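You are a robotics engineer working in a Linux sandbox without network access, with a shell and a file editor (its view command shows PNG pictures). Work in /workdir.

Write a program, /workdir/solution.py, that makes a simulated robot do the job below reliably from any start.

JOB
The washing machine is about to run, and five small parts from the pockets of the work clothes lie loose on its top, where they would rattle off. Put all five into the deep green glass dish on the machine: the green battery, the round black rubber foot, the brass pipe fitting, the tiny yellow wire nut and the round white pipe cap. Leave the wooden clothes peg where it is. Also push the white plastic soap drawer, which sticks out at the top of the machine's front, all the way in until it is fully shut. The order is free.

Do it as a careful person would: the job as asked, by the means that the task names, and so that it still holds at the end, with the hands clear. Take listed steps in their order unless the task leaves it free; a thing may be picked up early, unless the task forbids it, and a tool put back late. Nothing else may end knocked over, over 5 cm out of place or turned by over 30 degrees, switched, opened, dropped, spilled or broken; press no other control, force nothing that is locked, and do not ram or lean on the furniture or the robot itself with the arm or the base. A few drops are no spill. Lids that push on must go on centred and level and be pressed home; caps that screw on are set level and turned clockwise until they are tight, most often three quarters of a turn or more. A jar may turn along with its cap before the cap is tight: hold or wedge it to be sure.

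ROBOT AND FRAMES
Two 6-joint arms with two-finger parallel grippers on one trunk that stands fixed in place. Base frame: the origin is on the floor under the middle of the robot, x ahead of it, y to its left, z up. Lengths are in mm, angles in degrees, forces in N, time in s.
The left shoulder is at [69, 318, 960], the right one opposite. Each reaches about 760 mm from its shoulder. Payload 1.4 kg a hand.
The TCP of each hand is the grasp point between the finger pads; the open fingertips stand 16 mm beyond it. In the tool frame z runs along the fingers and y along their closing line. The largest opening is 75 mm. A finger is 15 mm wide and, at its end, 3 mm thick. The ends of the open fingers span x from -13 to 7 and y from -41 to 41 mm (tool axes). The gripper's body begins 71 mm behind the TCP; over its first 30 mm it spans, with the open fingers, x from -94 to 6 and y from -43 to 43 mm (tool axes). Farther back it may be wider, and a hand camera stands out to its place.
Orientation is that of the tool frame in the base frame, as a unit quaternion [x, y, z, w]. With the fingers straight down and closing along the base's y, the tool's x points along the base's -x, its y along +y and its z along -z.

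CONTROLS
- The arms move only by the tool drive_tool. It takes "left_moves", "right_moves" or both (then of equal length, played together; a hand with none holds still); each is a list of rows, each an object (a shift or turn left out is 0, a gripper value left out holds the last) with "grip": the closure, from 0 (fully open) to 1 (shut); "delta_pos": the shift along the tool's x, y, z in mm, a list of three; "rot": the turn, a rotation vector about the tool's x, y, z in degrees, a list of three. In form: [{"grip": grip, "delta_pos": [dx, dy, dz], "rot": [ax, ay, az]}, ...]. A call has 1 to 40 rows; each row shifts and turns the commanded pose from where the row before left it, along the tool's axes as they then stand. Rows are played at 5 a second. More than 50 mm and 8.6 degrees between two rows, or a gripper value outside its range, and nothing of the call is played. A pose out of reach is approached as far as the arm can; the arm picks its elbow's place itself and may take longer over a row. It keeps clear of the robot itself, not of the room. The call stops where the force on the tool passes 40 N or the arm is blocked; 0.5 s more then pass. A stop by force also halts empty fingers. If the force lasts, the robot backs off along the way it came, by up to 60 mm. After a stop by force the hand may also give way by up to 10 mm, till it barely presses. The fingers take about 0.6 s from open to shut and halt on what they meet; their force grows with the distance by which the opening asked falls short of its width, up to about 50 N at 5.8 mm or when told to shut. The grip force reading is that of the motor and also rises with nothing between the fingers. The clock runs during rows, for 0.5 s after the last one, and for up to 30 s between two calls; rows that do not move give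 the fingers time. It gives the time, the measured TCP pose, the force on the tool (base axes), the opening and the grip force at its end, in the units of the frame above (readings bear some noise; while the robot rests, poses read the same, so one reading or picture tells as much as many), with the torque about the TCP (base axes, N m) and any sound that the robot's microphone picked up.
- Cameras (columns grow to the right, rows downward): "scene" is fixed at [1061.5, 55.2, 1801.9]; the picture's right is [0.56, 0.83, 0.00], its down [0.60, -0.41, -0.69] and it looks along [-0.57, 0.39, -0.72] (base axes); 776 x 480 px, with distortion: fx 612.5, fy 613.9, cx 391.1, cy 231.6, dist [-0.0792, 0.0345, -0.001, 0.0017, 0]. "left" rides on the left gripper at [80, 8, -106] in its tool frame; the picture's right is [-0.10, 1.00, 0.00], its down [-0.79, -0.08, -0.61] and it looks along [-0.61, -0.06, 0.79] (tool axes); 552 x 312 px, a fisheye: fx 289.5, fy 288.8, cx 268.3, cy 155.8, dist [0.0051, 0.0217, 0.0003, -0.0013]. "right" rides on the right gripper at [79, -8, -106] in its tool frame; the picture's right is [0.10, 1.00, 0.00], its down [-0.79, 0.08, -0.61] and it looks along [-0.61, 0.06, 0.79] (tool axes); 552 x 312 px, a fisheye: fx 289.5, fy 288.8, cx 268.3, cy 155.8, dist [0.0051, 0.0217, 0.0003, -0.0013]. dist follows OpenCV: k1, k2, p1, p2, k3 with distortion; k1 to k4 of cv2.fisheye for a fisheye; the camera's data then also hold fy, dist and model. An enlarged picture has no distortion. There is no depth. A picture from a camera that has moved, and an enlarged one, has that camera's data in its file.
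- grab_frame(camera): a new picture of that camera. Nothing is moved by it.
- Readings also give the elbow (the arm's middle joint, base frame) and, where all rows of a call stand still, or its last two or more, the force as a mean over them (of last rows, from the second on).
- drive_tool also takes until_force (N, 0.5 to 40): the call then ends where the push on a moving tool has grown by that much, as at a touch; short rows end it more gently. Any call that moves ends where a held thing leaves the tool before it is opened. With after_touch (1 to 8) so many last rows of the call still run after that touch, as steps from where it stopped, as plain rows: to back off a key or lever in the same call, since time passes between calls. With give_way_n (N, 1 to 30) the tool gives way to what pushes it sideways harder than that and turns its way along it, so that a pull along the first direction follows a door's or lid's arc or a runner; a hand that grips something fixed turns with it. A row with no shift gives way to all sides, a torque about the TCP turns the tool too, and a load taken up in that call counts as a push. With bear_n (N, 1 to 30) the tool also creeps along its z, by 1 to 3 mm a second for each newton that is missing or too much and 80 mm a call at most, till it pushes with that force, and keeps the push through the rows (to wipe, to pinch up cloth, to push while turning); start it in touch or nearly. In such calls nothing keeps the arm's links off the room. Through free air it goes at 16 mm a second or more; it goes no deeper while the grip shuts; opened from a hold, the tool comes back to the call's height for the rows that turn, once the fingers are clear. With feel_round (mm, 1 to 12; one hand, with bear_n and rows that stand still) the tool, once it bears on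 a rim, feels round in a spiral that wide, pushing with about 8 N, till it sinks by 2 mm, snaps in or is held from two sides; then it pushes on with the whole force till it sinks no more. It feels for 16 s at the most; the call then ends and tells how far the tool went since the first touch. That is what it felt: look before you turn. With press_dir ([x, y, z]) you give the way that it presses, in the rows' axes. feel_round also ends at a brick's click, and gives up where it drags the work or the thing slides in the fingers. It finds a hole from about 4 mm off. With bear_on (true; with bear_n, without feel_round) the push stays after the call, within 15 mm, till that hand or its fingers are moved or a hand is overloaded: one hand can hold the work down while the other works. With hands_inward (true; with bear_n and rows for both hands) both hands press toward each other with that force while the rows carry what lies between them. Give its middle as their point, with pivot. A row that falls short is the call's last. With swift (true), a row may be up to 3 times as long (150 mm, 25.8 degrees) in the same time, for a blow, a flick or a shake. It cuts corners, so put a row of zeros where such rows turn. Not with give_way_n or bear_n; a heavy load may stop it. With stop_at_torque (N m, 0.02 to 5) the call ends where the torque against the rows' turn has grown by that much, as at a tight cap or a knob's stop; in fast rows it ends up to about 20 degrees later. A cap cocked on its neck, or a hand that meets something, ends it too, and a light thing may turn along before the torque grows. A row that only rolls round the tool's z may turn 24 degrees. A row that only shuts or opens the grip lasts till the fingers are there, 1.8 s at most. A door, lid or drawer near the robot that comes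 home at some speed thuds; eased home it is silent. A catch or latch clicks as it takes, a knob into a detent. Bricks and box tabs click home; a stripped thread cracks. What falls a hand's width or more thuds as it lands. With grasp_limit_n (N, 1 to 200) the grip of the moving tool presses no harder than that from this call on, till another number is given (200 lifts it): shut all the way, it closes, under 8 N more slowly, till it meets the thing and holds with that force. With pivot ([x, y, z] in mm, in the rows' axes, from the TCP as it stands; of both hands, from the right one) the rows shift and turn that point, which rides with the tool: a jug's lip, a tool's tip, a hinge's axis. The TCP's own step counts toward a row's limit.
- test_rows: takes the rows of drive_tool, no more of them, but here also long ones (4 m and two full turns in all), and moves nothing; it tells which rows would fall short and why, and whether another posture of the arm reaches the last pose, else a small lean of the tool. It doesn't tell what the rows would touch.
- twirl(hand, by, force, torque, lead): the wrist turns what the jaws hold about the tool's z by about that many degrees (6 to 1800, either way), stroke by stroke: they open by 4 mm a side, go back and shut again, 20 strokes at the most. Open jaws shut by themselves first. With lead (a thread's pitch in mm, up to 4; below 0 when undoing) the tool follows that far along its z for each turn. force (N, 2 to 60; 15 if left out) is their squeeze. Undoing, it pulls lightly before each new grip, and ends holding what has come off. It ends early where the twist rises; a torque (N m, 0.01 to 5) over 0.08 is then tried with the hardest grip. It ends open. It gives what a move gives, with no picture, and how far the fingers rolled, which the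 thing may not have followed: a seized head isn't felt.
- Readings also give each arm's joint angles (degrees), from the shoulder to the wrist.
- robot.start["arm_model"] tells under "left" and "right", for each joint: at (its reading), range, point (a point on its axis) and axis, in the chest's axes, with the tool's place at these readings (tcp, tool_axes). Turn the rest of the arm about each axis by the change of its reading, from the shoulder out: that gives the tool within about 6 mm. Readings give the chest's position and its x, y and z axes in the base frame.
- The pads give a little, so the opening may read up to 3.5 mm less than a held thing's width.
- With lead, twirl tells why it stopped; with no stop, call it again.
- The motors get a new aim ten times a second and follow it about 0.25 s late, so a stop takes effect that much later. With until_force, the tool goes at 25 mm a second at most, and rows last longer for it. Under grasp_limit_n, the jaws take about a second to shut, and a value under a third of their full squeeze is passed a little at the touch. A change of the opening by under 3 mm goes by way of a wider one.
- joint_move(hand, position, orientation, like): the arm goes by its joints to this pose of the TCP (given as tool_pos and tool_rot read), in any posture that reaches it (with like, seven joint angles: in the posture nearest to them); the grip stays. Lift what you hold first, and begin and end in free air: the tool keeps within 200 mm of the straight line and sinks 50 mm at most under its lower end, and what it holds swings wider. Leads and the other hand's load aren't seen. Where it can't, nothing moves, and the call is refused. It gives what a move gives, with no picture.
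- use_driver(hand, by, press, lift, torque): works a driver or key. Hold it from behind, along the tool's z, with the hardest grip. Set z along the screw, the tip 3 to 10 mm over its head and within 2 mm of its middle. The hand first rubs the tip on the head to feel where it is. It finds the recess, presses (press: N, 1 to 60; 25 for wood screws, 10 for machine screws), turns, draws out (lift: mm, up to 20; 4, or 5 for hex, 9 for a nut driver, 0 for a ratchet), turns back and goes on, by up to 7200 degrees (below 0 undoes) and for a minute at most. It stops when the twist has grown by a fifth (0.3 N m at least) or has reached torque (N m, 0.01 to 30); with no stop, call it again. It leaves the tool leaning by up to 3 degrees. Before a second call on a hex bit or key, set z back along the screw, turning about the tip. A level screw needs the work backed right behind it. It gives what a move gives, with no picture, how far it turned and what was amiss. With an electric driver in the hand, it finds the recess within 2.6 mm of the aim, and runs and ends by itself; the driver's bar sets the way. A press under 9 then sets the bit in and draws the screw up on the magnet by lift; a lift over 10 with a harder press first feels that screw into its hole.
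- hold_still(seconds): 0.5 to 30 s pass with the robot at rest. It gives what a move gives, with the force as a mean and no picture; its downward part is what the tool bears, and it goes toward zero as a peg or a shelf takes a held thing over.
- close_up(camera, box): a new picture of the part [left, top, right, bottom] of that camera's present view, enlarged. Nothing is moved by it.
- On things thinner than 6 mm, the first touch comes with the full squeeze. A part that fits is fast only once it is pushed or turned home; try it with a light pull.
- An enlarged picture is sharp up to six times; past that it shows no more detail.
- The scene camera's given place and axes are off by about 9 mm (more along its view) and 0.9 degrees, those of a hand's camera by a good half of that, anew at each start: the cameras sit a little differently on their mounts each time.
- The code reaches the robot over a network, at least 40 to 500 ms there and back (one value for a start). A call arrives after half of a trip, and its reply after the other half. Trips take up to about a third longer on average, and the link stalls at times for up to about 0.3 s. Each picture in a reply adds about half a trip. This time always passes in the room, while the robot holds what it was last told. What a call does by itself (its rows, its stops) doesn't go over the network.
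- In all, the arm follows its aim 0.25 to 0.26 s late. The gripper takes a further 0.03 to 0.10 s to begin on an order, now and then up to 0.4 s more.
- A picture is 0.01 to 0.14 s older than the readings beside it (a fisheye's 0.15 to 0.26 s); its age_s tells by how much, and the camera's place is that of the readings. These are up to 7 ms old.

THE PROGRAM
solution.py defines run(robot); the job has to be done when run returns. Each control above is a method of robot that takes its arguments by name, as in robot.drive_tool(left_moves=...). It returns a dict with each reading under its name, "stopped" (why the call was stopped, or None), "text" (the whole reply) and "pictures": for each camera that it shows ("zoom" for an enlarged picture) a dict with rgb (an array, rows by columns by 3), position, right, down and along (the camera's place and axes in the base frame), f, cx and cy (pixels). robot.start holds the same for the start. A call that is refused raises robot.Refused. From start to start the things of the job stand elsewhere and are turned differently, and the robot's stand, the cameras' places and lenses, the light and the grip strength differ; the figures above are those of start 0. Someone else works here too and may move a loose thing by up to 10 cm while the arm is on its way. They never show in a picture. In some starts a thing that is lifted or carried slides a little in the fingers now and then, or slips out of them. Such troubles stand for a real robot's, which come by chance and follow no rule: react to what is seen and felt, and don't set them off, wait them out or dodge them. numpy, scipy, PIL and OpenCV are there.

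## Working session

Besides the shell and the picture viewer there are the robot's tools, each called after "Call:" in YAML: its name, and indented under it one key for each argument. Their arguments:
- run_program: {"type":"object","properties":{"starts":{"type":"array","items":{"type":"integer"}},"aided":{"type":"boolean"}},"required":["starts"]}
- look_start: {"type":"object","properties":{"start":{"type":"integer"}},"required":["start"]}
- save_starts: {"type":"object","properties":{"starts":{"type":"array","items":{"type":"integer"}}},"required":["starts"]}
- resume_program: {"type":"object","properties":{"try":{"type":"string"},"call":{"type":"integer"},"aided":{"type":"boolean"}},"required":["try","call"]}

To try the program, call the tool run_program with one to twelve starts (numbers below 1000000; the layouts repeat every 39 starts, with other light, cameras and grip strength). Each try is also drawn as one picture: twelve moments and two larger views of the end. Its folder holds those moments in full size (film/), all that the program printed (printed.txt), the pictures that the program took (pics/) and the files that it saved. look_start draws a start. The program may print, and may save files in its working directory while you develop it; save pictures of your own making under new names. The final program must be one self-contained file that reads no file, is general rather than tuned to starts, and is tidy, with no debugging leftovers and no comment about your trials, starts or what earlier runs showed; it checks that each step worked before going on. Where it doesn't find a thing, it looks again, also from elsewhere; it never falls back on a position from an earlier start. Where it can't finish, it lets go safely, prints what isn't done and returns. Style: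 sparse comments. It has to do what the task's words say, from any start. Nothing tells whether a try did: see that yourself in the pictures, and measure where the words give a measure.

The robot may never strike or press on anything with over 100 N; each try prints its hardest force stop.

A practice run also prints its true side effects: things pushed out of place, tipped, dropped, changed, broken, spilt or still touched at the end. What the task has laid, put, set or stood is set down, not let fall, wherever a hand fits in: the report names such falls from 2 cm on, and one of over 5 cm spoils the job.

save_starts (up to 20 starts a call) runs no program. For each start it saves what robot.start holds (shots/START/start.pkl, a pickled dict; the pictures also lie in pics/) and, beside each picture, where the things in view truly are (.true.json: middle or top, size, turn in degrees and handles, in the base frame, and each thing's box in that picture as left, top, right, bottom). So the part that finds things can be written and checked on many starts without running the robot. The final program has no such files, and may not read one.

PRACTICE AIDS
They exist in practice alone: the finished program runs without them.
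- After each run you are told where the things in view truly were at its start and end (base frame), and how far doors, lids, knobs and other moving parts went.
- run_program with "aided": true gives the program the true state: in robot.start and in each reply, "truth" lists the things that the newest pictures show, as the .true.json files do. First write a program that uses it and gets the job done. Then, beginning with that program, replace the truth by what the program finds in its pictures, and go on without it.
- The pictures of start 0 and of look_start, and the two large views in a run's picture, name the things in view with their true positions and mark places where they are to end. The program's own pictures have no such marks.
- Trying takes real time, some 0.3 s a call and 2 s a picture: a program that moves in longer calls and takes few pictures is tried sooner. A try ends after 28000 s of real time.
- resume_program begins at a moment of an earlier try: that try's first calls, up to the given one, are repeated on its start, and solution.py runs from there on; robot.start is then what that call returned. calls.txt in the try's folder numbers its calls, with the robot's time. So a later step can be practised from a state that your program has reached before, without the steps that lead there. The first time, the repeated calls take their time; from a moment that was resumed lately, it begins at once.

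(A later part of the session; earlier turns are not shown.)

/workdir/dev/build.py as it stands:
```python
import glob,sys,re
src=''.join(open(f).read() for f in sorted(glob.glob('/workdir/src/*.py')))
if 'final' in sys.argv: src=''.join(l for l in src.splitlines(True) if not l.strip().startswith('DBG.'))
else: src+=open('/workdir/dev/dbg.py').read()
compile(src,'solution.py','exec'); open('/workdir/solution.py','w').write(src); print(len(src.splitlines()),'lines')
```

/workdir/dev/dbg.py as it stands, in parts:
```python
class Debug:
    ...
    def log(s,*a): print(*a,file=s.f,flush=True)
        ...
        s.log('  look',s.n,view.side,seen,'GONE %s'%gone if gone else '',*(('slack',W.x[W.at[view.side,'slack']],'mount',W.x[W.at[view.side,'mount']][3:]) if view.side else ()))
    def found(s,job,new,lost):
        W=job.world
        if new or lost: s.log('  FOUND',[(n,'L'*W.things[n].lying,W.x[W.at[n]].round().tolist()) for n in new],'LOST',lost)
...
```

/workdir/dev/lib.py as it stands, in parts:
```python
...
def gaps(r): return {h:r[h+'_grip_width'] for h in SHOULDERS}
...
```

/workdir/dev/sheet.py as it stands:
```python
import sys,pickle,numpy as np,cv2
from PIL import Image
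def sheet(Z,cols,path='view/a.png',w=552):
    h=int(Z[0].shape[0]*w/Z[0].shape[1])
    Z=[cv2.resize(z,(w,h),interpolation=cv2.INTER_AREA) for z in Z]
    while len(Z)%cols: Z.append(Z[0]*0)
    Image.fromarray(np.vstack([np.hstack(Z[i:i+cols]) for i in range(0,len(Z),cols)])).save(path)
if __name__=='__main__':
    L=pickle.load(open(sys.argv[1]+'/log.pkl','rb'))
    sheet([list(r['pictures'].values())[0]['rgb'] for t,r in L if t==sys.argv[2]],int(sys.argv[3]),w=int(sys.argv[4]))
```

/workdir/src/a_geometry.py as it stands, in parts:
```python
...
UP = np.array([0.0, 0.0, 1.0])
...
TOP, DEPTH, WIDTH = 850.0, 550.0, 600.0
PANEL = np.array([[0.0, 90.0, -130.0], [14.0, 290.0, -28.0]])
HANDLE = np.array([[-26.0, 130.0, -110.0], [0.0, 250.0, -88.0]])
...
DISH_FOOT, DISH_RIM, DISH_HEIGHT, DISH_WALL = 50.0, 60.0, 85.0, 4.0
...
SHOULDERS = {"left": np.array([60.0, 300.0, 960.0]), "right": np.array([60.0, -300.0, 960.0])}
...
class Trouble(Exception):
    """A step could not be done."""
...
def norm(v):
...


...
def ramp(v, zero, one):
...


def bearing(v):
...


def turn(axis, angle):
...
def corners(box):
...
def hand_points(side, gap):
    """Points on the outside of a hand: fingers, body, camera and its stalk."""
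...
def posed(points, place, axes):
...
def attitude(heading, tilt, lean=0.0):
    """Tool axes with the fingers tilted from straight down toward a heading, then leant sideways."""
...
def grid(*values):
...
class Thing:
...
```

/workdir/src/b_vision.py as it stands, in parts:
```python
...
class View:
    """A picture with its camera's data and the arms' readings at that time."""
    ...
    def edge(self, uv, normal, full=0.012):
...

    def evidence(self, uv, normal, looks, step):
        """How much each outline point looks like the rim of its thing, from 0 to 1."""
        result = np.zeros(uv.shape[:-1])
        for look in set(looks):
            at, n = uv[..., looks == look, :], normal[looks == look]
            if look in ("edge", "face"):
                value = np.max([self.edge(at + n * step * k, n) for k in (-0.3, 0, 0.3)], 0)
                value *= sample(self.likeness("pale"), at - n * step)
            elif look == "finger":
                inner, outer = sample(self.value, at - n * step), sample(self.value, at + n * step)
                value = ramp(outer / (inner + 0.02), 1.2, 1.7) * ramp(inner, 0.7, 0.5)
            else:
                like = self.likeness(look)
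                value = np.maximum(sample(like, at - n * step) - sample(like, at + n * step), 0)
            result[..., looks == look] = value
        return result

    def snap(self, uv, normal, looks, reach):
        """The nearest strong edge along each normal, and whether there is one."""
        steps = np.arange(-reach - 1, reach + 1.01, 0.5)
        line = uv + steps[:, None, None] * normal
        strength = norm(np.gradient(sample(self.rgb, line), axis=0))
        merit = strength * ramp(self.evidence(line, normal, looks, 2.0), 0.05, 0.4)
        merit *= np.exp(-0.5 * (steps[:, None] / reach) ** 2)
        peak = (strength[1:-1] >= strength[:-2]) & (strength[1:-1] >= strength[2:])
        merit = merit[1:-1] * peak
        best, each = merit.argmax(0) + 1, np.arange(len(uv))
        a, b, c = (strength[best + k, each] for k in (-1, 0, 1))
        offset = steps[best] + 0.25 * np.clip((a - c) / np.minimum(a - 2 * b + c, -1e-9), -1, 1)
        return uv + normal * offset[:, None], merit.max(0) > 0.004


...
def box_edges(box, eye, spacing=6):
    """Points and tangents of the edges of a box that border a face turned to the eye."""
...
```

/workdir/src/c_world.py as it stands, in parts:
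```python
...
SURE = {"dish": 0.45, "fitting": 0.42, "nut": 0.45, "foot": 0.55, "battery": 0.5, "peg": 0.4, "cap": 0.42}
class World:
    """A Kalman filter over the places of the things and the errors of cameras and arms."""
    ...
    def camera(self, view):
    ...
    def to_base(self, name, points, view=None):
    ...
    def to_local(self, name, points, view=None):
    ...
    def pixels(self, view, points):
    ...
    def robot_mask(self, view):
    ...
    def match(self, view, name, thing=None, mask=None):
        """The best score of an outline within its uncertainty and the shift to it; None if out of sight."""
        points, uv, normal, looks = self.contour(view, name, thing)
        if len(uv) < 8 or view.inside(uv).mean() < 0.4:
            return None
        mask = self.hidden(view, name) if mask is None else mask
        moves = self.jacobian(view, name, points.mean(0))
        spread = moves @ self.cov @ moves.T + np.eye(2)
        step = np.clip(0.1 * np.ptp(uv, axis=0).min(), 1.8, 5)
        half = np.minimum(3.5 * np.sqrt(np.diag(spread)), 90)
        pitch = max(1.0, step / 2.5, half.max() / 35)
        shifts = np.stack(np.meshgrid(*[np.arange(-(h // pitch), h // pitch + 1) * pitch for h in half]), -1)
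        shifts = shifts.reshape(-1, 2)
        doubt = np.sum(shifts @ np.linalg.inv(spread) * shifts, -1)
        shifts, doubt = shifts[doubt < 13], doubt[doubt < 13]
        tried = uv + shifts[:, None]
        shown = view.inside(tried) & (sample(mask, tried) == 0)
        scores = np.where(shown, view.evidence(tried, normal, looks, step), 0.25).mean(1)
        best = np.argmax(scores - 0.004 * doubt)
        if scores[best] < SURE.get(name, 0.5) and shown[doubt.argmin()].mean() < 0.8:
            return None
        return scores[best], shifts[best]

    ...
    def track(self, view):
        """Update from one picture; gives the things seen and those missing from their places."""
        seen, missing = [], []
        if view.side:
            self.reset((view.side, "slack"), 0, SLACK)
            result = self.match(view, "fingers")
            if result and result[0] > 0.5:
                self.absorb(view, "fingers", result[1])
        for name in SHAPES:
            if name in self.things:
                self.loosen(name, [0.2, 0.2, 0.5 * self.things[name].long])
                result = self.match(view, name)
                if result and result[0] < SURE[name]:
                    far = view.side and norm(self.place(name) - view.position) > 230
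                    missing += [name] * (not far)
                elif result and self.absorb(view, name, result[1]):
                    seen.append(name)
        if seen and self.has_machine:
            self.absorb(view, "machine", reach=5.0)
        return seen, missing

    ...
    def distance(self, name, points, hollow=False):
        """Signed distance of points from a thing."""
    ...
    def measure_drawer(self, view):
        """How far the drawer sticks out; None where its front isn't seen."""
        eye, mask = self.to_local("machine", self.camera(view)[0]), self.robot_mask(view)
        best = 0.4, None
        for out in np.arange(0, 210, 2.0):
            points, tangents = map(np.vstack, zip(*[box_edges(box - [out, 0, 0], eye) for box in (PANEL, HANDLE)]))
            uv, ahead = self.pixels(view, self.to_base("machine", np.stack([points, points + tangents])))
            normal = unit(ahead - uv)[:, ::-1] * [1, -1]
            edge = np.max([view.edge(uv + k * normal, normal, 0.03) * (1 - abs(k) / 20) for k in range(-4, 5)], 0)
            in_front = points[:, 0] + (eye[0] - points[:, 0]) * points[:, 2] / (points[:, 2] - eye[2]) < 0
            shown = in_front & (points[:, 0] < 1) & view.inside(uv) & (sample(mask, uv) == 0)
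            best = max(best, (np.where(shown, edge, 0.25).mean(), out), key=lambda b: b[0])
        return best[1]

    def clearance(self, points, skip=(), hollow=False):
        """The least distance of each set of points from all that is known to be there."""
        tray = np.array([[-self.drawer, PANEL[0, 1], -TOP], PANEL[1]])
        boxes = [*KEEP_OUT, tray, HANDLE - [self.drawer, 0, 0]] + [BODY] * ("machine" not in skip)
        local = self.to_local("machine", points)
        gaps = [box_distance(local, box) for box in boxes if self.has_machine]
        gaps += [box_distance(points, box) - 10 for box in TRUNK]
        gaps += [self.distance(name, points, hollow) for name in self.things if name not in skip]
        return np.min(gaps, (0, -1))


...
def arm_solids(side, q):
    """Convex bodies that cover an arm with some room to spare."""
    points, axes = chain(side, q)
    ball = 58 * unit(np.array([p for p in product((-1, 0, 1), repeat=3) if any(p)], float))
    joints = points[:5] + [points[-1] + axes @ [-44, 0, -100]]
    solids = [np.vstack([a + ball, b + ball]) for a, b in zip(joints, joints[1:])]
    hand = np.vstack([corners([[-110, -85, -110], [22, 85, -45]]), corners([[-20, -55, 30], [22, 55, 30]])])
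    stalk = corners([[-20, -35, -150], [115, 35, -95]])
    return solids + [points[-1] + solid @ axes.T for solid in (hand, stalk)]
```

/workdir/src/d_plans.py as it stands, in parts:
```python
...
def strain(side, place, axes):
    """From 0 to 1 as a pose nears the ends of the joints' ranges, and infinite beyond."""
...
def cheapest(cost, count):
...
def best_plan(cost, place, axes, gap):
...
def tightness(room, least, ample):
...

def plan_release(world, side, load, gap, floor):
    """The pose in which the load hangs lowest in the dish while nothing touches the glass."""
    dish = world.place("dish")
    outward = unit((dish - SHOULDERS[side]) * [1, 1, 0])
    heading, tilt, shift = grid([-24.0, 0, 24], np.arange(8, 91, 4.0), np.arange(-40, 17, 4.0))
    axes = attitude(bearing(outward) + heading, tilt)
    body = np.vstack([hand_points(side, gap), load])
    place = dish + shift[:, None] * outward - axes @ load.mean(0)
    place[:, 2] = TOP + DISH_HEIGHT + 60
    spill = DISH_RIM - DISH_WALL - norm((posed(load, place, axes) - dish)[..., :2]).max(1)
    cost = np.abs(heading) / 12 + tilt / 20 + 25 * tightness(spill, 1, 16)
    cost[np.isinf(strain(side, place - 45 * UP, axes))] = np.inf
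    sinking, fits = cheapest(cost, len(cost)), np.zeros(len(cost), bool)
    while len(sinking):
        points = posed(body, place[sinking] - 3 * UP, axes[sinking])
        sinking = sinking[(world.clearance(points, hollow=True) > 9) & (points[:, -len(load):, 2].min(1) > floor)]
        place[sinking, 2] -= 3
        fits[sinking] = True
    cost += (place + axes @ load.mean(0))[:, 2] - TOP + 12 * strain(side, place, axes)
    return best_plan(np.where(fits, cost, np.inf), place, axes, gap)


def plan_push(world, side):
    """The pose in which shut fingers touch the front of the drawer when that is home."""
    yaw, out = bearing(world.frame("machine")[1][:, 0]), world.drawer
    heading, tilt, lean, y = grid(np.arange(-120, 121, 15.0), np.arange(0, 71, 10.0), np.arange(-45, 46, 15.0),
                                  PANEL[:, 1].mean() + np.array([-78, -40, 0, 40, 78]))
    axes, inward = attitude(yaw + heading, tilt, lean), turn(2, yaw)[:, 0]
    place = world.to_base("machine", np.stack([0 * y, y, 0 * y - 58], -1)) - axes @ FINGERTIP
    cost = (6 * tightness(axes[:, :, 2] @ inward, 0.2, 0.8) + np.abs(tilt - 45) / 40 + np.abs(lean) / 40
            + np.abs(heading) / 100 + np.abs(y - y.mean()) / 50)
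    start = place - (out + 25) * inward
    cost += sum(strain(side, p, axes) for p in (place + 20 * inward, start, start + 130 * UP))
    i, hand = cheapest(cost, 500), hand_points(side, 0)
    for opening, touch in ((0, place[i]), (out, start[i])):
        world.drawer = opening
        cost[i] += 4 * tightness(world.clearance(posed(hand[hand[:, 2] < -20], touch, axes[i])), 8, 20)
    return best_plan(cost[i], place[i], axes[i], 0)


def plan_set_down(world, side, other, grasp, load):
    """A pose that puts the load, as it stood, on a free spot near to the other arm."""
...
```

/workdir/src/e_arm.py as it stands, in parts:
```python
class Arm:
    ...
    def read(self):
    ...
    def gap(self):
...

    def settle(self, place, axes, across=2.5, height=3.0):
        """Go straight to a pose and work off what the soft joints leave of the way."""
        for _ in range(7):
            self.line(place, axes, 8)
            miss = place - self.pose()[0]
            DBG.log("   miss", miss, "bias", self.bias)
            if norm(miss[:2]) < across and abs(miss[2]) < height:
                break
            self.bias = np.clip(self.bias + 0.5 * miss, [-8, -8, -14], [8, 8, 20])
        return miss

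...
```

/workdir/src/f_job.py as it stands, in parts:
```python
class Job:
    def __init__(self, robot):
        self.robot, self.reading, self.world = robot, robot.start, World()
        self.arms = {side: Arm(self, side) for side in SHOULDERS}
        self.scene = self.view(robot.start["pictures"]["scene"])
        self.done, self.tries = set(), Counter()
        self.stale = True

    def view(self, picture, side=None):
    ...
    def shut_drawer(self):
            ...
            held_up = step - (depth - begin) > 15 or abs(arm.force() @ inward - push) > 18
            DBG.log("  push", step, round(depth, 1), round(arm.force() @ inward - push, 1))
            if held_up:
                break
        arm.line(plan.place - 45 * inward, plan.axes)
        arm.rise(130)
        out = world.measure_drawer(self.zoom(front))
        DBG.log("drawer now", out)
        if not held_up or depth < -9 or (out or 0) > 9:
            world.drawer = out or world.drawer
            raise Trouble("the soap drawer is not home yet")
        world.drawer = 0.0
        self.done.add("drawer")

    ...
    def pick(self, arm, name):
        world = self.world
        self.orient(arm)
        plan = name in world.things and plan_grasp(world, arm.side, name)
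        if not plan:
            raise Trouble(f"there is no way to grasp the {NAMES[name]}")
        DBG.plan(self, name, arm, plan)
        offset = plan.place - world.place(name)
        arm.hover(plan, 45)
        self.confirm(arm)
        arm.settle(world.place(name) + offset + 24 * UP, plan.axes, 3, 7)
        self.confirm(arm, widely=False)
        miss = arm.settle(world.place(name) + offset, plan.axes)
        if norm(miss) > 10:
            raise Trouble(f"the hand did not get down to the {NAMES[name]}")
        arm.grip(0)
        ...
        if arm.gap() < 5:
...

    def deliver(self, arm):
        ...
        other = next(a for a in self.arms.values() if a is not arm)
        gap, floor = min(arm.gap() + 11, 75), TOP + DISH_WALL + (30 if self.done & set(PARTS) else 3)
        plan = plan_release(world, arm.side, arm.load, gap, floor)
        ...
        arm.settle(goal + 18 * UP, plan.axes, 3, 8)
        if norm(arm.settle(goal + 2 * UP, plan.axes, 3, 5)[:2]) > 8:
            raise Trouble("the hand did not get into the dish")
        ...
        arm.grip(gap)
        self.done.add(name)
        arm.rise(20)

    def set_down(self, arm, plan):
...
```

View /workdir/view/a.png

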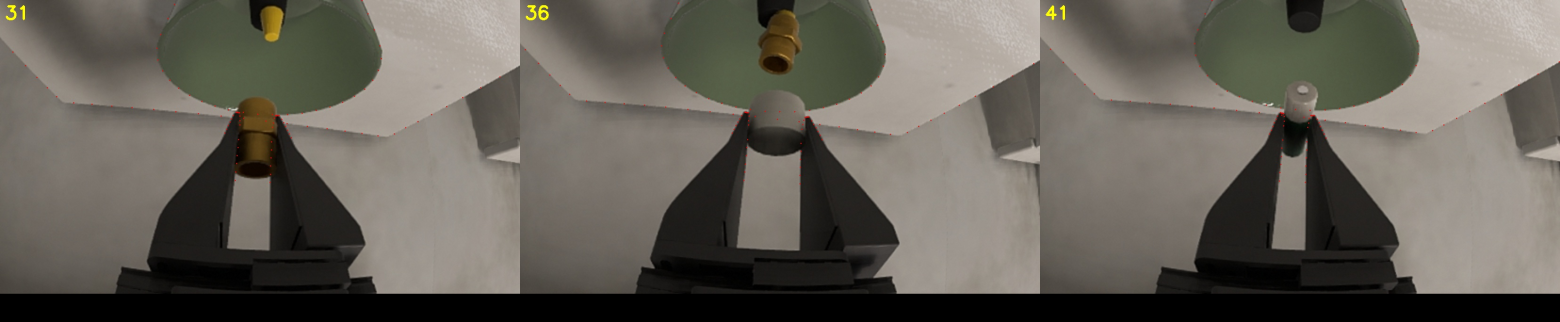

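```bash
cd /workdir && python - <<'E'
s=open('src/d_plans.py').read()
a=s.index("def plan_release"); b=s.index("def plan_push")
s=s[:a]+'''def plan_release(world, side, load, gap, taken):
    """The pose in which the load hangs lowest in the dish, beside the spots taken and clear of the glass."""
    dish = world.place("dish")
    outward = bearing(dish - SHOULDERS[side])
    heading, tilt, x, y = grid([-24.0, 0, 24], np.arange(16, 91, 4.0), np.arange(-40, 21, 4.0), [-18, -9, 0, 9, 18])
    axes, spots = attitude(outward + heading, tilt), np.stack([x, y, 0 * x], -1) @ turn(2, outward).T
    place = dish + spots - axes @ load.mean(0)
    place[:, 2] = TOP + DISH_HEIGHT + 45
    inside = DISH_RIM - DISH_WALL - norm((posed(load, place, axes) - dish)[..., :2]).max(1)
    cost = np.abs(heading) / 12 + tilt / 20 + 25 * tightness(inside, 1, 16)
    cost[np.isinf(strain(side, place - 30 * UP, axes))] = np.inf
    body, floor = np.vstack([hand_points(side, gap), load]), TOP + DISH_WALL + (38 if taken else 3)
    sinking, fits = cheapest(cost, 900), np.zeros(len(cost), bool)
    while len(sinking):
        points = posed(body, place[sinking] - 3 * UP, axes[sinking])
        free = world.distance("dish", points, hollow=True).min(1) > 9
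        sinking = sinking[free & (points[:, -len(load):, 2].min(1) > floor)]
        place[sinking, 2] -= 3
        fits[sinking] = True
    cost += (place + axes @ load.mean(0))[:, 2] - TOP + 12 * strain(side, place, axes)
    crowding = sum(25 * ramp(norm((spots - spot)[:, :2]), 22, 10) for spot in taken)
    i = cheapest(np.where(fits, cost + crowding * (cost < 80), np.inf), 150)
    for _ in range(10 * bool(len(i))):
        low = i[world.clearance(posed(body, place[i], axes[i]), skip=("dish",)) < 9]
        place[low, 2] += 4
        cost[low] += 4
    return best_plan((cost + crowding * (cost[i].min(initial=99) < 75))[i], place[i], axes[i], gap)


'''+s[b:]
s=s.replace('''    crowding = sum(25 * ramp(norm((spots - spot)[:, :2]), 22, 10) for spot in taken)
    i = cheapest(np.where(fits, cost + crowding * (cost < 80), np.inf), 150)''','''    cost += sum(16 * ramp(norm((spots - spot)[:, :2]), 20, 8) for spot in taken)
    i = cheapest(np.where(fits, cost, np.inf), 150)''').replace("(cost + crowding * (cost[i].min(initial=99) < 75))[i]","cost[i]").replace("25 * tightness(inside, 1, 16)","60 * tightness(inside, 2, 18)")
open('src/d_plans.py','w').write(s)
s=open('src/c_world.py').read()
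s=s.replace("def clearance(self, points, skip=(), hollow=False)","def clearance(self, points, skip=())").replace("self.distance(name, points, hollow) for","self.distance(name, points) for")
s=s.replace('''result = self.match(view, "fingers")
''','''result = view.gaps[view.side] > 35 and self.match(view, "fingers")
''')
s=s.replace("        return best[1]\n","        DBG.drawer(self, view, best)\n        return best[1]\n")
open('src/c_world.py','w').write(s)
s=open('src/e_arm.py').read()
s=s.replace("def settle(self, place, axes, across=2.5, height=3.0):","def settle(self, place, axes, across=2.5, height=3.0, rounds=7):").replace("for _ in range(7):","for _ in range(rounds):")
open('src/e_arm.py','w').write(s)
s=open('src/f_job.py').read()
a=s.index("        gap, floor = min("); b=s.index("        if not plan:\n            raise Trouble(\"the dish is out")
s=s[:a]+'''        gap = min(arm.gap() + 11, 75)
        plan = plan_release(world, arm.side, arm.load, gap, self.taken)
        if norm(world.place("dish") - SHOULDERS[other.side]) < norm(world.place("dish") - SHOULDERS[arm.side]) - 20:
            if not plan or plan.axes[2, 2] > -0.15:
                spot = plan_set_down(world, arm.side, other.side, arm.grasp, arm.load)
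                if spot:
                    return self.set_down(arm, spot)
'''+s[b:]
s=s.replace("goal + 2 * UP, plan.axes, 3, 5)","goal + 3 * UP, plan.axes, 4, 6, rounds=2)")
s=s.replace("""        self.done.add(name)
""","""        self.done.add(name)
        self.taken.append(offset + plan.axes @ arm.load.mean(0))
""").replace("self.done, self.tries = set(), Counter()","self.done, self.taken, self.tries = set(), [], Counter()")
open('src/f_job.py','w').write(s)
s=open('dev/dbg.py').read()
s=s.replace("    def found(","""    def drawer(s,W,view,best):
        s.log('  drawer view',best); s.L.append(('drawer',view.picture,view.side,view.joints,view.gaps,W.x.copy(),W.cov.copy(),{n:t.lying for n,t in W.things.items()}))
    def found(""")
open('dev/dbg.py','w').write(s)
E
sed -i 's/if not held_up or depth < -9 or (out or 0) > 9:/if not held_up or depth < -9:/' src/f_job.py
cat >> dev/lib.py <<'E'
class _D:
    def __getattr__(s,k): return lambda *a,**k:None
DBG=_D()
def restore(e):
    W=World(); W.x,W.cov=e[5].copy(),e[6].copy(); W.has_machine=True; W.things={n:Thing(n,l) for n,l in e[7].items()}
    return W,View(*e[1:5])
E
cat > dev/sum.sh <<'E'
#!/bin/bash
# summary of a batch: dev/sum.sh 012
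for d in runs/$1_*; do echo "== $d"; grep -E '^PLAN|!!|GONE|LOST \[.+\]|heard|drawer|gap [0-9.]+$' $d/dbg.txt | sed -E "s/'//g; s/ q \[.*//; s/ slack.*//; s/^    mv.*heard/heard/; s/^PLAN //; s/ \[ ?[0-9. -]+ ([0-9]+)\.[0-9 ]*\]/ z\1/; s/ cost / /; s/ tilt / t/; s/ lean -?0 / /; s/  look ([0-9]+ [a-zA-Z]+) \[.*\] GONE/look \1 GONE/; s/release/rel/; s/np.float64//g;s/(\.[0-9][0-9])[0-9]+/\1/g" | tr '\n' ';' | tr -s ' '; echo; done
E
chmod +x dev/sum.sh; python dev/t9.py 1 14 16; python dev/build.py
```

```text
1313 lines
Traceback (most recent call last):
  File "/workdir/dev/t9.py", line 22, in <module>
    r=plan_release(W,h,load,w+10,860)
  File "/workdir/src/d_plans.py", line 77, in plan_release
    cost += sum(16 * ramp(norm((spots - spot)[:, :2]), 20, 8) for spot in taken)
                                                                          ^^^^^
TypeError: 'int' object is not iterable
```

Call:
run_program:
  starts: [0,9,12,14,16,24]

```text
start 0: the program ran to its end; ended at 243 s after 131 calls; force stops 0; side effects: none; picture: runs/012_start0/film.png
truly, at the start (base frame, mm): small battery middle [566.0, 429.0, 857.0], turned -164.0 degrees; glass dish middle [605.0, 604.0, 893.0], turned 113.0 degrees; chair foot middle [468.0, 498.0, 863.0], turned 7.0 degrees; brass nipple middle [425.0, 527.0, 868.0], turned 43.0 degrees; wire nut middle [446.0, 569.0, 861.0], turned -172.0 degrees; pipe cap middle [369.0, 614.0, 861.0], turned 4.0 degrees; washing machine soap drawer middle [362.0, 483.0, 770.0], slid to 100.0 (shut 0.0, open 200.0); washing machine program dial middle [495.0, 361.0, 776.0], turned to -0.0 degrees (shut 0.0, open 315.0)
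truly, at the end (base frame, mm): small battery middle [591.0, 619.0, 861.0], turned -153.0 degrees; glass dish middle [605.0, 604.0, 893.0], turned 113.0 degrees; chair foot middle [629.0, 623.0, 867.0], turned -8.0 degrees; brass nipple middle [628.0, 593.0, 872.0], turned 108.0 degrees; wire nut middle [593.0, 640.0, 860.0], turned -86.0 degrees; pipe cap middle [599.0, 576.0, 869.0], turned 117.0 degrees; washing machine soap drawer middle [432.0, 553.0, 770.0], slid to -0.0 (shut 0.0, open 200.0); washing machine program dial middle [495.0, 361.0, 776.0], turned to -0.0 degrees (shut 0.0, open 315.0)
truly, parts that move: washing machine soap drawer slides from 0 (shut) to 200 (open) mm: 100 at the start, -0 to 100 on the way, -0 at the end; washing machine program dial turns from 0 (shut) to 315 (open) degrees: -0 at the start, -0 to -0 on the way, -0 at the end; washing machine power button slides from 0 (shut) to 2 (open) mm: -0 at the start, -0 to -0 on the way, -0 at the end; washing machine start button slides from 0 (shut) to 2 (open) mm: -0 at the start, -0 to -0 on the way, -0 at the end; washing machine door turns from 0 (shut) to 130 (open) degrees: 0 at the start, 0 to 0 on the way, 0 at the end
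All five parts are in the dish and the soap drawer is shut.

start 9: the program ran to its end; ended at 421 s after 204 calls; force stops 0; side effects: none; picture: runs/012_start9/film.png
truly, at the start (base frame, mm): small battery middle [706.0, 281.0, 857.0], turned -130.0 degrees; glass dish middle [622.0, 617.0, 893.0], turned 117.0 degrees; chair foot middle [639.0, 354.0, 863.0], turned 95.0 degrees; brass nipple middle [483.0, 378.0, 868.0], turned -156.0 degrees; wire nut middle [393.0, 468.0, 861.0], turned 157.0 degrees; pipe cap middle [467.0, 641.0, 861.0], turned 41.0 degrees; washing machine soap drawer middle [326.0, 447.0, 770.0], slid to 100.0 (shut 0.0, open 200.0); washing machine program dial middle [460.0, 326.0, 776.0], turned to -0.0 degrees (shut 0.0, open 315.0); washing machine power button middle [575.0, 222.0, 760.0], slid to -0.0 (shut 0.0, open 2.0); washing machine start button middle [650.0, 148.0, 760.0], slid to -0.0 (shut 0.0, open 2.0); clothes peg middle [771.0, 489.0, 855.0], turned 45.0 degrees
truly, at the end (base frame, mm): small battery middle [706.0, 281.0, 857.0], turned -130.0 degrees; glass dish middle [622.0, 617.0, 893.0], turned 117.0 degrees; chair foot middle [652.0, 628.0, 881.0], turned 97.0 degrees; brass nipple middle [636.0, 621.0, 863.0], turned -127.0 degrees; wire nut middle [638.0, 644.0, 860.0], turned -98.0 degrees; pipe cap middle [601.0, 597.0, 869.0], turned -172.0 degrees; washing machine soap drawer middle [397.0, 518.0, 770.0], slid to -0.0 (shut 0.0, open 200.0); washing machine program dial middle [460.0, 326.0, 776.0], turned to -0.0 degrees (shut 0.0, open 315.0)
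truly, parts that move: washing machine soap drawer slides from 0 (shut) to 200 (open) mm: 100 at the start, -0 to 100 on the way, -0 at the end; washing machine program dial turns from 0 (shut) to 315 (open) degrees: -0 at the start, -0 to -0 on the way, -0 at the end; washing machine power button slides from 0 (shut) to 2 (open) mm: -0 at the start, -0 to -0 on the way, -0 at the end; washing machine start button slides from 0 (shut) to 2 (open) mm: -0 at the start, -0 to -0 on the way, -0 at the end; washing machine door turns from 0 (shut) to 130 (open) degrees: 0 at the start, 0 to 0 on the way, 0 at the end
the soap drawer is out of reach
the soap drawer is out of reach
things on the top are not where they were
things on the top are not where they were
things on the top are not where they were
things on the top are not where they were
things on the top are not where they were
things on the top are not where they were
Not done: battery

start 12: the program ran to its end; ended at 260 s after 126 calls; force stops 0; side effects: none; picture: runs/012_start12/film.png
truly, at the start (base frame, mm): small battery middle [-8.0, -694.0, 857.0], turned 168.0 degrees; glass dish middle [285.0, -850.0, 893.0], turned 47.0 degrees; chair foot middle [128.0, -807.0, 863.0], turned 142.0 degrees; brass nipple middle [115.0, -551.0, 868.0], turned -69.0 degrees; wire nut middle [216.0, -547.0, 861.0], turned -48.0 degrees; pipe cap middle [308.0, -652.0, 861.0], turned -111.0 degrees; washing machine soap drawer middle [286.0, -447.0, 770.0], slid to 100.0 (shut 0.0, open 200.0); washing machine program dial middle [105.0, -456.0, 776.0], turned to -0.0 degrees (shut 0.0, open 315.0)
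truly, at the end (base frame, mm): glass dish middle [285.0, -850.0, 893.0], turned 47.0 degrees; chair foot middle [299.0, -876.0, 867.0], turned 118.0 degrees; brass nipple middle [298.0, -833.0, 863.0], turned -102.0 degrees; wire nut middle [322.0, -858.0, 860.0], turned 3.0 degrees; washing machine soap drawer middle [286.0, -547.0, 770.0], slid to -0.0 (shut 0.0, open 200.0); washing machine program dial middle [105.0, -456.0, 776.0], turned to -0.0 degrees (shut 0.0, open 315.0)
truly, parts that move: washing machine soap drawer slides from 0 (shut) to 200 (open) mm: 100 at the start, -0 to 100 on the way, -0 at the end; washing machine program dial turns from 0 (shut) to 315 (open) degrees: -0 at the start, -0 to -0 on the way, -0 at the end; washing machine door turns from 0 (shut) to 130 (open) degrees: 0 at the start, 0 to 0 on the way, 0 at the end; washing machine power button slides from 0 (shut) to 2 (open) mm: -0 at the start, -0 to -0 on the way, -0 at the end; washing machine drum turns from 0 (shut) to 120 (open) degrees: 0 at the start, 0 to 0 on the way, 0 at the end
All five parts are in the dish and the soap drawer is shut.

start 14: the program ran to its end; ended at 248 s after 134 calls; force stops 0; side effects: none; picture: runs/012_start14/film.png
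truly, at the start (base frame, mm): small battery middle [588.0, -216.0, 857.0], turned 44.0 degrees; glass dish middle [823.0, -190.0, 893.0], turned -141.0 degrees; chair foot middle [697.0, -314.0, 863.0], turned 87.0 degrees; brass nipple middle [580.0, -114.0, 868.0], turned 14.0 degrees; wire nut middle [588.0, 44.0, 861.0], turned -9.0 degrees; pipe cap middle [627.0, -49.0, 861.0], turned -66.0 degrees; washing machine soap drawer middle [547.0, 36.0, 770.0], slid to 100.0 (shut 0.0, open 200.0); washing machine power button middle [564.0, -300.0, 760.0], slid to -0.0 (shut 0.0, open 2.0); washing machine start button middle [564.0, -405.0, 760.0], slid to -0.0 (shut 0.0, open 2.0); washing machine program dial middle [556.0, -145.0, 776.0], turned to -0.0 degrees (shut 0.0, open 315.0); clothes peg middle [800.0, -338.0, 855.0], turned 0.0 degrees
truly, at the end (base frame, mm): small battery middle [837.0, -213.0, 861.0], turned -145.0 degrees; glass dish middle [822.0, -190.0, 893.0], turned -140.0 degrees; chair foot middle [842.0, -186.0, 885.0], turned 95.0 degrees; brass nipple middle [834.0, -190.0, 863.0], turned 127.0 degrees; wire nut middle [793.0, -206.0, 865.0], turned 18.0 degrees; pipe cap middle [815.0, -163.0, 865.0], turned -84.0 degrees; washing machine soap drawer middle [647.0, 36.0, 770.0], slid to -0.0 (shut 0.0, open 200.0)
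truly, parts that move: washing machine soap drawer slides from 0 (shut) to 200 (open) mm: 100 at the start, -0 to 100 on the way, -0 at the end; washing machine power button slides from 0 (shut) to 2 (open) mm: -0 at the start, -0 to -0 on the way, -0 at the end; washing machine start button slides from 0 (shut) to 2 (open) mm: -0 at the start, -0 to -0 on the way, -0 at the end; washing machine program dial turns from 0 (shut) to 315 (open) degrees: -0 at the start, -0 to -0 on the way, -0 at the end; washing machine door turns from 0 (shut) to 130 (open) degrees: 0 at the start, 0 to 0 on the way, 0 at the end
All five parts are in the dish and the soap drawer is shut.

start 16: the program ran to its end; ended at 461 s after 207 calls; force stops 0; side effects: none; picture: runs/012_start16/film.png
truly, at the start (base frame, mm): small battery middle [714.0, -239.0, 857.0], turned -65.0 degrees; glass dish middle [763.0, -92.0, 893.0], turned 65.0 degrees; chair foot middle [624.0, -243.0, 863.0], turned -27.0 degrees; brass nipple middle [584.0, -113.0, 868.0], turned -155.0 degrees; wire nut middle [622.0, -64.0, 861.0], turned 64.0 degrees; pipe cap middle [718.0, 81.0, 861.0], turned -155.0 degrees; washing machine soap drawer middle [547.0, 186.0, 770.0], slid to 100.0 (shut 0.0, open 200.0); washing machine start button middle [564.0, -255.0, 760.0], slid to -0.0 (shut 0.0, open 2.0); washing machine power button middle [564.0, -150.0, 760.0], slid to -0.0 (shut 0.0, open 2.0); washing machine program dial middle [556.0, 5.0, 776.0], turned to -0.0 degrees (shut 0.0, open 315.0); clothes peg middle [800.0, -281.0, 855.0], turned 0.0 degrees
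truly, at the end (base frame, mm): small battery middle [749.0, -87.0, 861.0], turned -32.0 degrees; glass dish middle [763.0, -92.0, 893.0], turned 65.0 degrees; chair foot middle [742.0, -111.0, 867.0], turned -16.0 degrees; brass nipple middle [778.0, -71.0, 863.0], turned -103.0 degrees; pipe cap middle [768.0, -83.0, 879.0], turned -124.0 degrees; washing machine soap drawer middle [647.0, 186.0, 770.0], slid to -0.0 (shut 0.0, open 200.0)
truly, parts that move: washing machine soap drawer slides from 0 (shut) to 200 (open) mm: 100 at the start, -0 to 100 on the way, -0 at the end; washing machine start button slides from 0 (shut) to 2 (open) mm: -0 at the start, -0 to -0 on the way, -0 at the end; washing machine power button slides from 0 (shut) to 2 (open) mm: -0 at the start, -0 to -0 on the way, -0 at the end; washing machine program dial turns from 0 (shut) to 315 (open) degrees: -0 at the start, -0 to -0 on the way, -0 at the end; washing machine door turns from 0 (shut) to 130 (open) degrees: 0 at the start, 0 to 0 on the way, 0 at the end
things on the top are not where they were
things on the top are not where they were
things on the top are not where they were
All five parts are in the dish and the soap drawer is shut.

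start 24: the program ran to its end; ended at 355 s after 193 calls; force stops 0; side effects: none; picture: runs/012_start24/film.png
truly, at the start (base frame, mm): small battery middle [774.0, 235.0, 857.0], turned -142.0 degrees; glass dish middle [644.0, 508.0, 893.0], turned 137.0 degrees; chair foot middle [630.0, 387.0, 863.0], turned -17.0 degrees; brass nipple middle [542.0, 412.0, 868.0], turned -148.0 degrees; wire nut middle [410.0, 499.0, 861.0], turned 119.0 degrees; pipe cap middle [458.0, 602.0, 861.0], turned -49.0 degrees; washing machine soap drawer middle [362.0, 483.0, 770.0], slid to 100.0 (shut 0.0, open 200.0); washing machine program dial middle [495.0, 361.0, 776.0], turned to -0.0 degrees (shut 0.0, open 315.0); washing machine power button middle [611.0, 257.0, 760.0], slid to -0.0 (shut 0.0, open 2.0); washing machine start button middle [685.0, 183.0, 760.0], slid to -0.0 (shut 0.0, open 2.0); clothes peg middle [818.0, 384.0, 855.0], turned 45.0 degrees
truly, at the end (base frame, mm): small battery middle [774.0, 235.0, 857.0], turned -142.0 degrees; glass dish middle [644.0, 508.0, 893.0], turned 137.0 degrees; washing machine soap drawer middle [432.0, 553.0, 770.0], slid to -0.0 (shut 0.0, open 200.0); washing machine program dial middle [495.0, 361.0, 776.0], turned to -0.0 degrees (shut 0.0, open 315.0)
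truly, parts that move: washing machine soap drawer slides from 0 (shut) to 200 (open) mm: 100 at the start, -0 to 100 on the way, -0 at the end; washing machine program dial turns from 0 (shut) to 315 (open) degrees: -0 at the start, -0 to -0 on the way, -0 at the end; washing machine power button slides from 0 (shut) to 2 (open) mm: -0 at the start, -0 to -0 on the way, -0 at the end; washing machine start button slides from 0 (shut) to 2 (open) mm: -0 at the start, -0 to -0 on the way, -0 at the end; washing machine door turns from 0 (shut) to 130 (open) degrees: 0 at the start, 0 to 0 on the way, 0 at the end
things on the top are not where they were
things on the top are not where they were
things on the top are not where they were
things on the top are not where they were
things on the top are not where they were
things on the top are not where they were
Not done: battery
```

```bash
cd /workdir && dev/sum.sh 012
```

```text
== runs/012_start0
 drawer view ((0.61), (98.0));push 98.0 left 2.3 t70 z798;heard: click; drawer view (0.4, None);drawer now None;cap left 0.0 t22 z871; gap 28.7;rel left 67.9 t44 z920;battery left 0.0 t22 z868; gap 13.1;rel left 64.1 t40 z923;nut left 0.2 t14 z871; gap 13.3;rel left 76.4 t48 z926;fitting left 0.3 t22 z871; gap 19.8;rel left 85.0 t48 z929;foot left 0.0 t22 z871; gap 27.9;rel left 87.1 t48 z923;
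== runs/012_start12
 drawer view ((0.45), (98.0));push 98.0 right 2.2 t60 lean -30 z799;heard: click; drawer view (0.4, None);drawer now None;nut right 0.0 t22 z871; gap 12.5;rel right 56.4 t40 z914;fitting right 0.0 t22 z871; gap 18.9;rel right 76.1 t36 z926;cap right 0.0 t22 z871; gap 28.9;rel right 79.5 t40 z917;foot right 0.0 t22 z871; gap 28.4;rel right 84.5 t40 z932;battery right 0.7 t22 z868; gap 13.5;rel right 73.2 t40 z932;
== runs/012_start14
 drawer view ((0.76), (98.0));push 98.0 left 0.6 t70 z798;heard: click; drawer view (0.4, None);drawer now None;fitting right 0.1 t30 z871; gap 18.1;rel right 109.7 t84 z950;heard: thud;battery right 0.4 t30 z868; gap 13.0;rel right 105.7 t84 z950;cap right 0.5 t42 z870; gap 28.8;rel right 104.7 t84 z950;nut right 0.6 t44 z870; gap 11.2;rel right 102.3 t76 z950;foot right 0.7 t44 z870; gap 26.6;rel right 110.7 t88 z954;
== runs/012_start16
 drawer view (0.4, None); drawer view ((0.69), (104.0));push 104.0 left 0.8 t70 z798;heard: click; drawer view ((0.64), (2.0));drawer now 2.0;fitting right 0.1 t30 z871; gap 18.0;rel right 101.2 t72 z944;foot right 0.4 t38 z870; gap 28.3;rel right 96.6 t76 z944;nut right 0.5 t42 z870; gap 13.0;rel right 96.2 t72 z947;battery right 4.5 t52 z866;look 25 right GONE [battery];!! things on the top are not where they were;battery right 4.6 t52 z866;look 28 right GONE [battery];!! things on the top are not where they were;battery right 4.7 t52 z866;look 31 right GONE [battery];!! things on the top are not where they were;battery right 4.8 t52 z866; gap 49.9;rel right 103.1 t80 z953;cap left 7.5 t56 z873; gap 28.9;set down left 40.3 t56 z869;cap right 0.4 t38 z870; gap 28.7;rel right 105.4 t84 z950;
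== runs/012_start24
 drawer view ((0.59), (100.0));push 100.0 left 2.0 t70 z798;heard: click; drawer view ((0.64), (42.0));drawer now 42.0;nut left 0.0 t22 z871;look 7 None GONE [battery]; gap 14.0;rel left 61.7 t48 z917;cap left 0.0 t22 z871; gap 28.7;rel left 73.7 t44 z926;fitting left 0.0 t22 z871; gap 20.1;rel left 83.4 t48 z929;foot left 0.6 t38 z870; gap 27.7;rel left 82.5 t48 z932;battery left 8.1 t64 z864;look 28 left GONE [battery];!! things on the top are not where they were;battery left 8.1 t64 z864;look 33 left GONE [battery];!! things on the top are not where they were;battery left 8.0 t64 z864;look 39 left GONE [battery];!! things on the top are not where they were;battery left 8.1 t64 z864;look 45 left GONE [battery];!! things on the top are not where they were;battery left 8.0 t64 z864;look 51 left GONE [battery];!! things on the top are not where they were;battery left 8.1 t64 z864;look 59 left GONE [battery];!! things on the top are not where they were;
== runs/012_start9
 drawer view ((0.55), (102.0));!! the soap drawer is out of reach; drawer view ((0.57), (100.0));!! the soap drawer is out of reach; drawer view ((0.57), (100.0));push 100.0 left 7.4 t70 lean -15 z798;heard: click; drawer view ((0.67), (2.0));drawer now 2.0;fitting left 0.0 t22 z871; gap 19.5;rel left 74.1 t48 z923;nut left 0.0 t22 z871; gap 13.9;rel left 74.2 t52 z926;cap left 0.0 t22 z871; gap 28.9;rel left 85.0 t44 z935;foot left 0.2 t30 z871; gap 28.4;rel left 87.6 t52 z926;battery left 2.1 t54 z866;look 36 left GONE [battery];!! things on the top are not where they were;battery left 1.9 t54 z866;look 43 left GONE [battery];!! things on the top are not where they were;battery left 2.1 t54 z866;look 50 left GONE [battery];!! things on the top are not where they were;battery left 2.1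 t54 z866;look 57 left GONE [battery];!! things on the top are not where they were;battery left 2.1 t54 z866;look 64 left GONE [battery];!! things on the top are not where they were;battery left 2.1 t54 z866;look 71 left GONE [battery];!! things on the top are not where they were;
```

```bash
cd /workdir && cat > dev/show.py <<'E'
import sys,cv2,glob
sys.path.insert(0,'dev'); from sheet import sheet
# show.py cols width start:n ...
def rd(a):
    s,n=a.split(':'); d=sorted(glob.glob('runs/*_start'+s))[-1] if '_' not in s else 'runs/'+s
    return cv2.imread('%s/v%03d.jpg'%(d,int(n)) if n.isdigit() else sorted(glob.glob(d+'/film/*'))[int(n[1:])])[...,::-1]
Z=[rd(a) for a in sys.argv[3:]]
Z=[cv2.copyMakeBorder(z,0,max(0,int(z.shape[1]*0.6)-z.shape[0]),0,max(0,int(z.shape[0]/0.6)-z.shape[1]),0) for z in Z]
sheet(Z,int(sys.argv[1]),w=int(sys.argv[2]))
E
python dev/show.py 2 700 9:36 16:25 24:28 24:7
```

```text
(no output)
```

View /workdir/view/a.png

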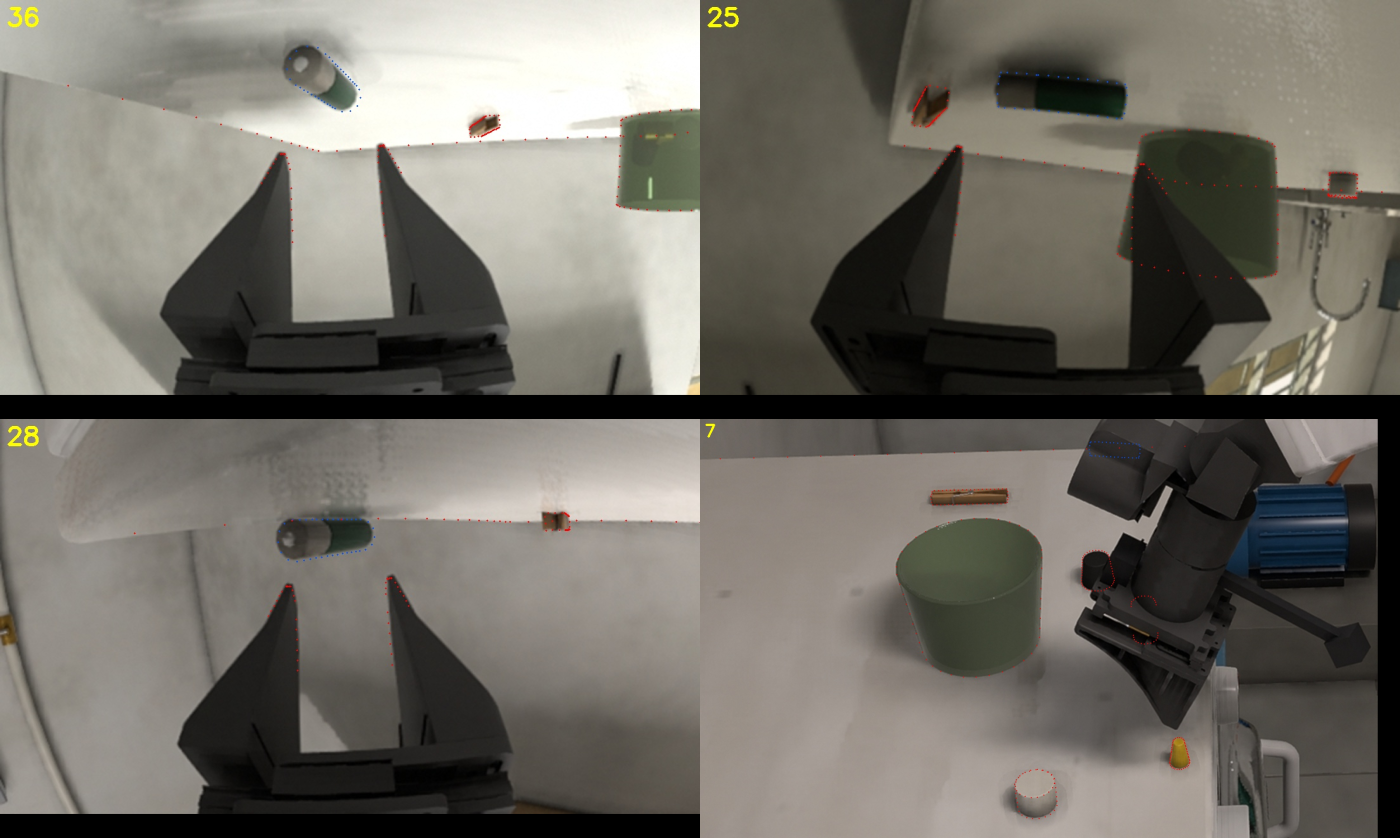

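```bash
cd /workdir && python - <<'E'
s=open('src/b_vision.py').read()
s=s.replace('''    def evidence(self, uv, normal, looks, step):
        """How much each outline point looks like the rim of its thing, from 0 to 1."""
        result = np.zeros(uv.shape[:-1])
''','''    def evidence(self, uv, normal, looks, step, colourless):
        """How much each outline point looks like its thing's rim; an edge of any colour counts for less."""
        result = colourless * np.max([self.edge(uv + normal * step * k, normal, 0.025) for k in (-0.3, 0.3)], 0)
''').replace("result[..., looks == look] = value","result[..., looks == look] = np.maximum(result[..., looks == look], value)").replace("self.evidence(line, normal, looks, 2.0)","self.evidence(line, normal, looks, 2.0, 0.15)")
open('src/b_vision.py','w').write(s)
s=open('src/c_world.py').read()
s=s.replace("scores = np.where(shown, view.evidence(tried, normal, looks, step), 0.25).mean(1)","scores = np.where(shown, view.evidence(tried, normal, looks, step, 0.2 if thing else 0.7), 0.25).mean(1)")
s=s.replace('''    return solids + [points[-1] + solid @ axes.T for solid in (hand, stalk)]''','''    motor = corners([[-165, -55, -225], [-40, 55, -110]])
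    return solids + [points[-1] + solid @ axes.T for solid in (hand, stalk, motor)]''')
open('src/c_world.py','w').write(s)
E
sed -i 's/16 \* ramp(norm((spots - spot)\[:, :2\]), 20, 8)/12 * ramp(norm((spots - spot)[:, :2]), 16, 7)/' src/d_plans.py
sed -i 's/w+10,860)/w+10,[])/' dev/t9.py
cat > dev/t11.py <<'E'
exec(open('/workdir/dev/lib.py').read())
import collections
S=collections.defaultdict(list); N=collections.defaultdict(list); rng=np.random.default_rng(0)
for d in sorted(glob.glob('runs/%s_*'%sys.argv[1])):
    for e in pickle.load(open(d+'/views.pkl','rb')):
        if e[0]=='drawer': continue
        W,v=restore(e)
        for n in W.things:
            if v.side and norm(W.place(n)-v.position)>230: continue
            m=W.match(v,n); k=(n,bool(v.side))
            if not m: continue
            S[k].append(m[0])
            if m[0]<SURE[n]: print(d,e[0],n,m[0])
            x=W.x.copy(); a=rng.uniform(0,6.3); W.x[W.at[n][:2]]+=np.array([np.cos(a),np.sin(a)])*rng.uniform(20,80); m=W.match(v,n); W.x=x
            if m: N[k].append(m[0])
for n in sorted(S): print(n,len(S[n]),np.percentile(S[n],[0,10,50])*100,len(N[n]),np.percentile(N[n],[50,90,100])*100 if N[n] else '')
E
python dev/t11.py 012
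```

```text
('battery', False) 24 [53.9 79.7 83.6] 18 [ 4.6  9.1 16.5]
('battery', True) 37 [64.9 69.9 76.9] 23 [ 6.8 31.  51.4]
('cap', False) 28 [46.8 55.1 85.8] 19 [ 4.1 11.9 17.4]
('cap', True) 15 [51.4 74.6 83.8] 13 [ 6.  14.6 22.3]
('dish', False) 139 [46.3 54.7 79.5] 77 [ 8.2 17.6 26.2]
('dish', True) 28 [46.2 53.  61.6] 1 [46. 46. 46.]
('fitting', False) 16 [57.1 61.5 88.7] 11 [ 3.5 14.8 15.7]
('fitting', True) 18 [71.  88.7 97.9] 9 [ 4.4 18.7 33.9]
('foot', False) 21 [57.8 94.3 99.6] 17 [ 1.   9.1 29.3]
('foot', True) 24 [ 62.5  79.5 100. ] 12 [2.1 8.9 9.1]
('nut', False) 13 [92.6 93.2 98.5] 9 [ 1.9 21.8 25.1]
('nut', True) 18 [66.4 87.  94.8] 14 [0.9 6.7 9.4]
('peg', False) 103 [43.5 78.3 94.6] 68 [ 3.6 36.7 59. ]
('peg', True) 7 [81.5 82.3 83.5] 7 [19.2 42.5 44.4]
```

```bash
cd /workdir && cat > dev/t12.py <<'E'
exec(open('/workdir/dev/lib.py').read())
Z=[]
for d in sorted(glob.glob('runs/012_*')):
    E=[e for e in pickle.load(open(d+'/views.pkl','rb')) if e[0]=='drawer']
    for e,out in ((E[0],100),(E[-1],0)):
        W,v=restore(e); im=v.picture['rgb'].copy(); eye=W.to_local('machine',W.camera(v)[0]); im[W.robot_mask(v)>0,2]=160
        for b in (PANEL-[out,0,0],HANDLE-[out,0,0]):
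            for a in W.pixels(v,W.to_base('machine',box_edges(b,eye)[0])): cv2.circle(im,tuple(int(x) for x in (a+.5)),1,(255,0,0),-1)
        Z.append(cv2.resize(im,(776,480)))
sheet(Z,4,w=450)
E
python dev/t12.py
```

```text
(no output)
```

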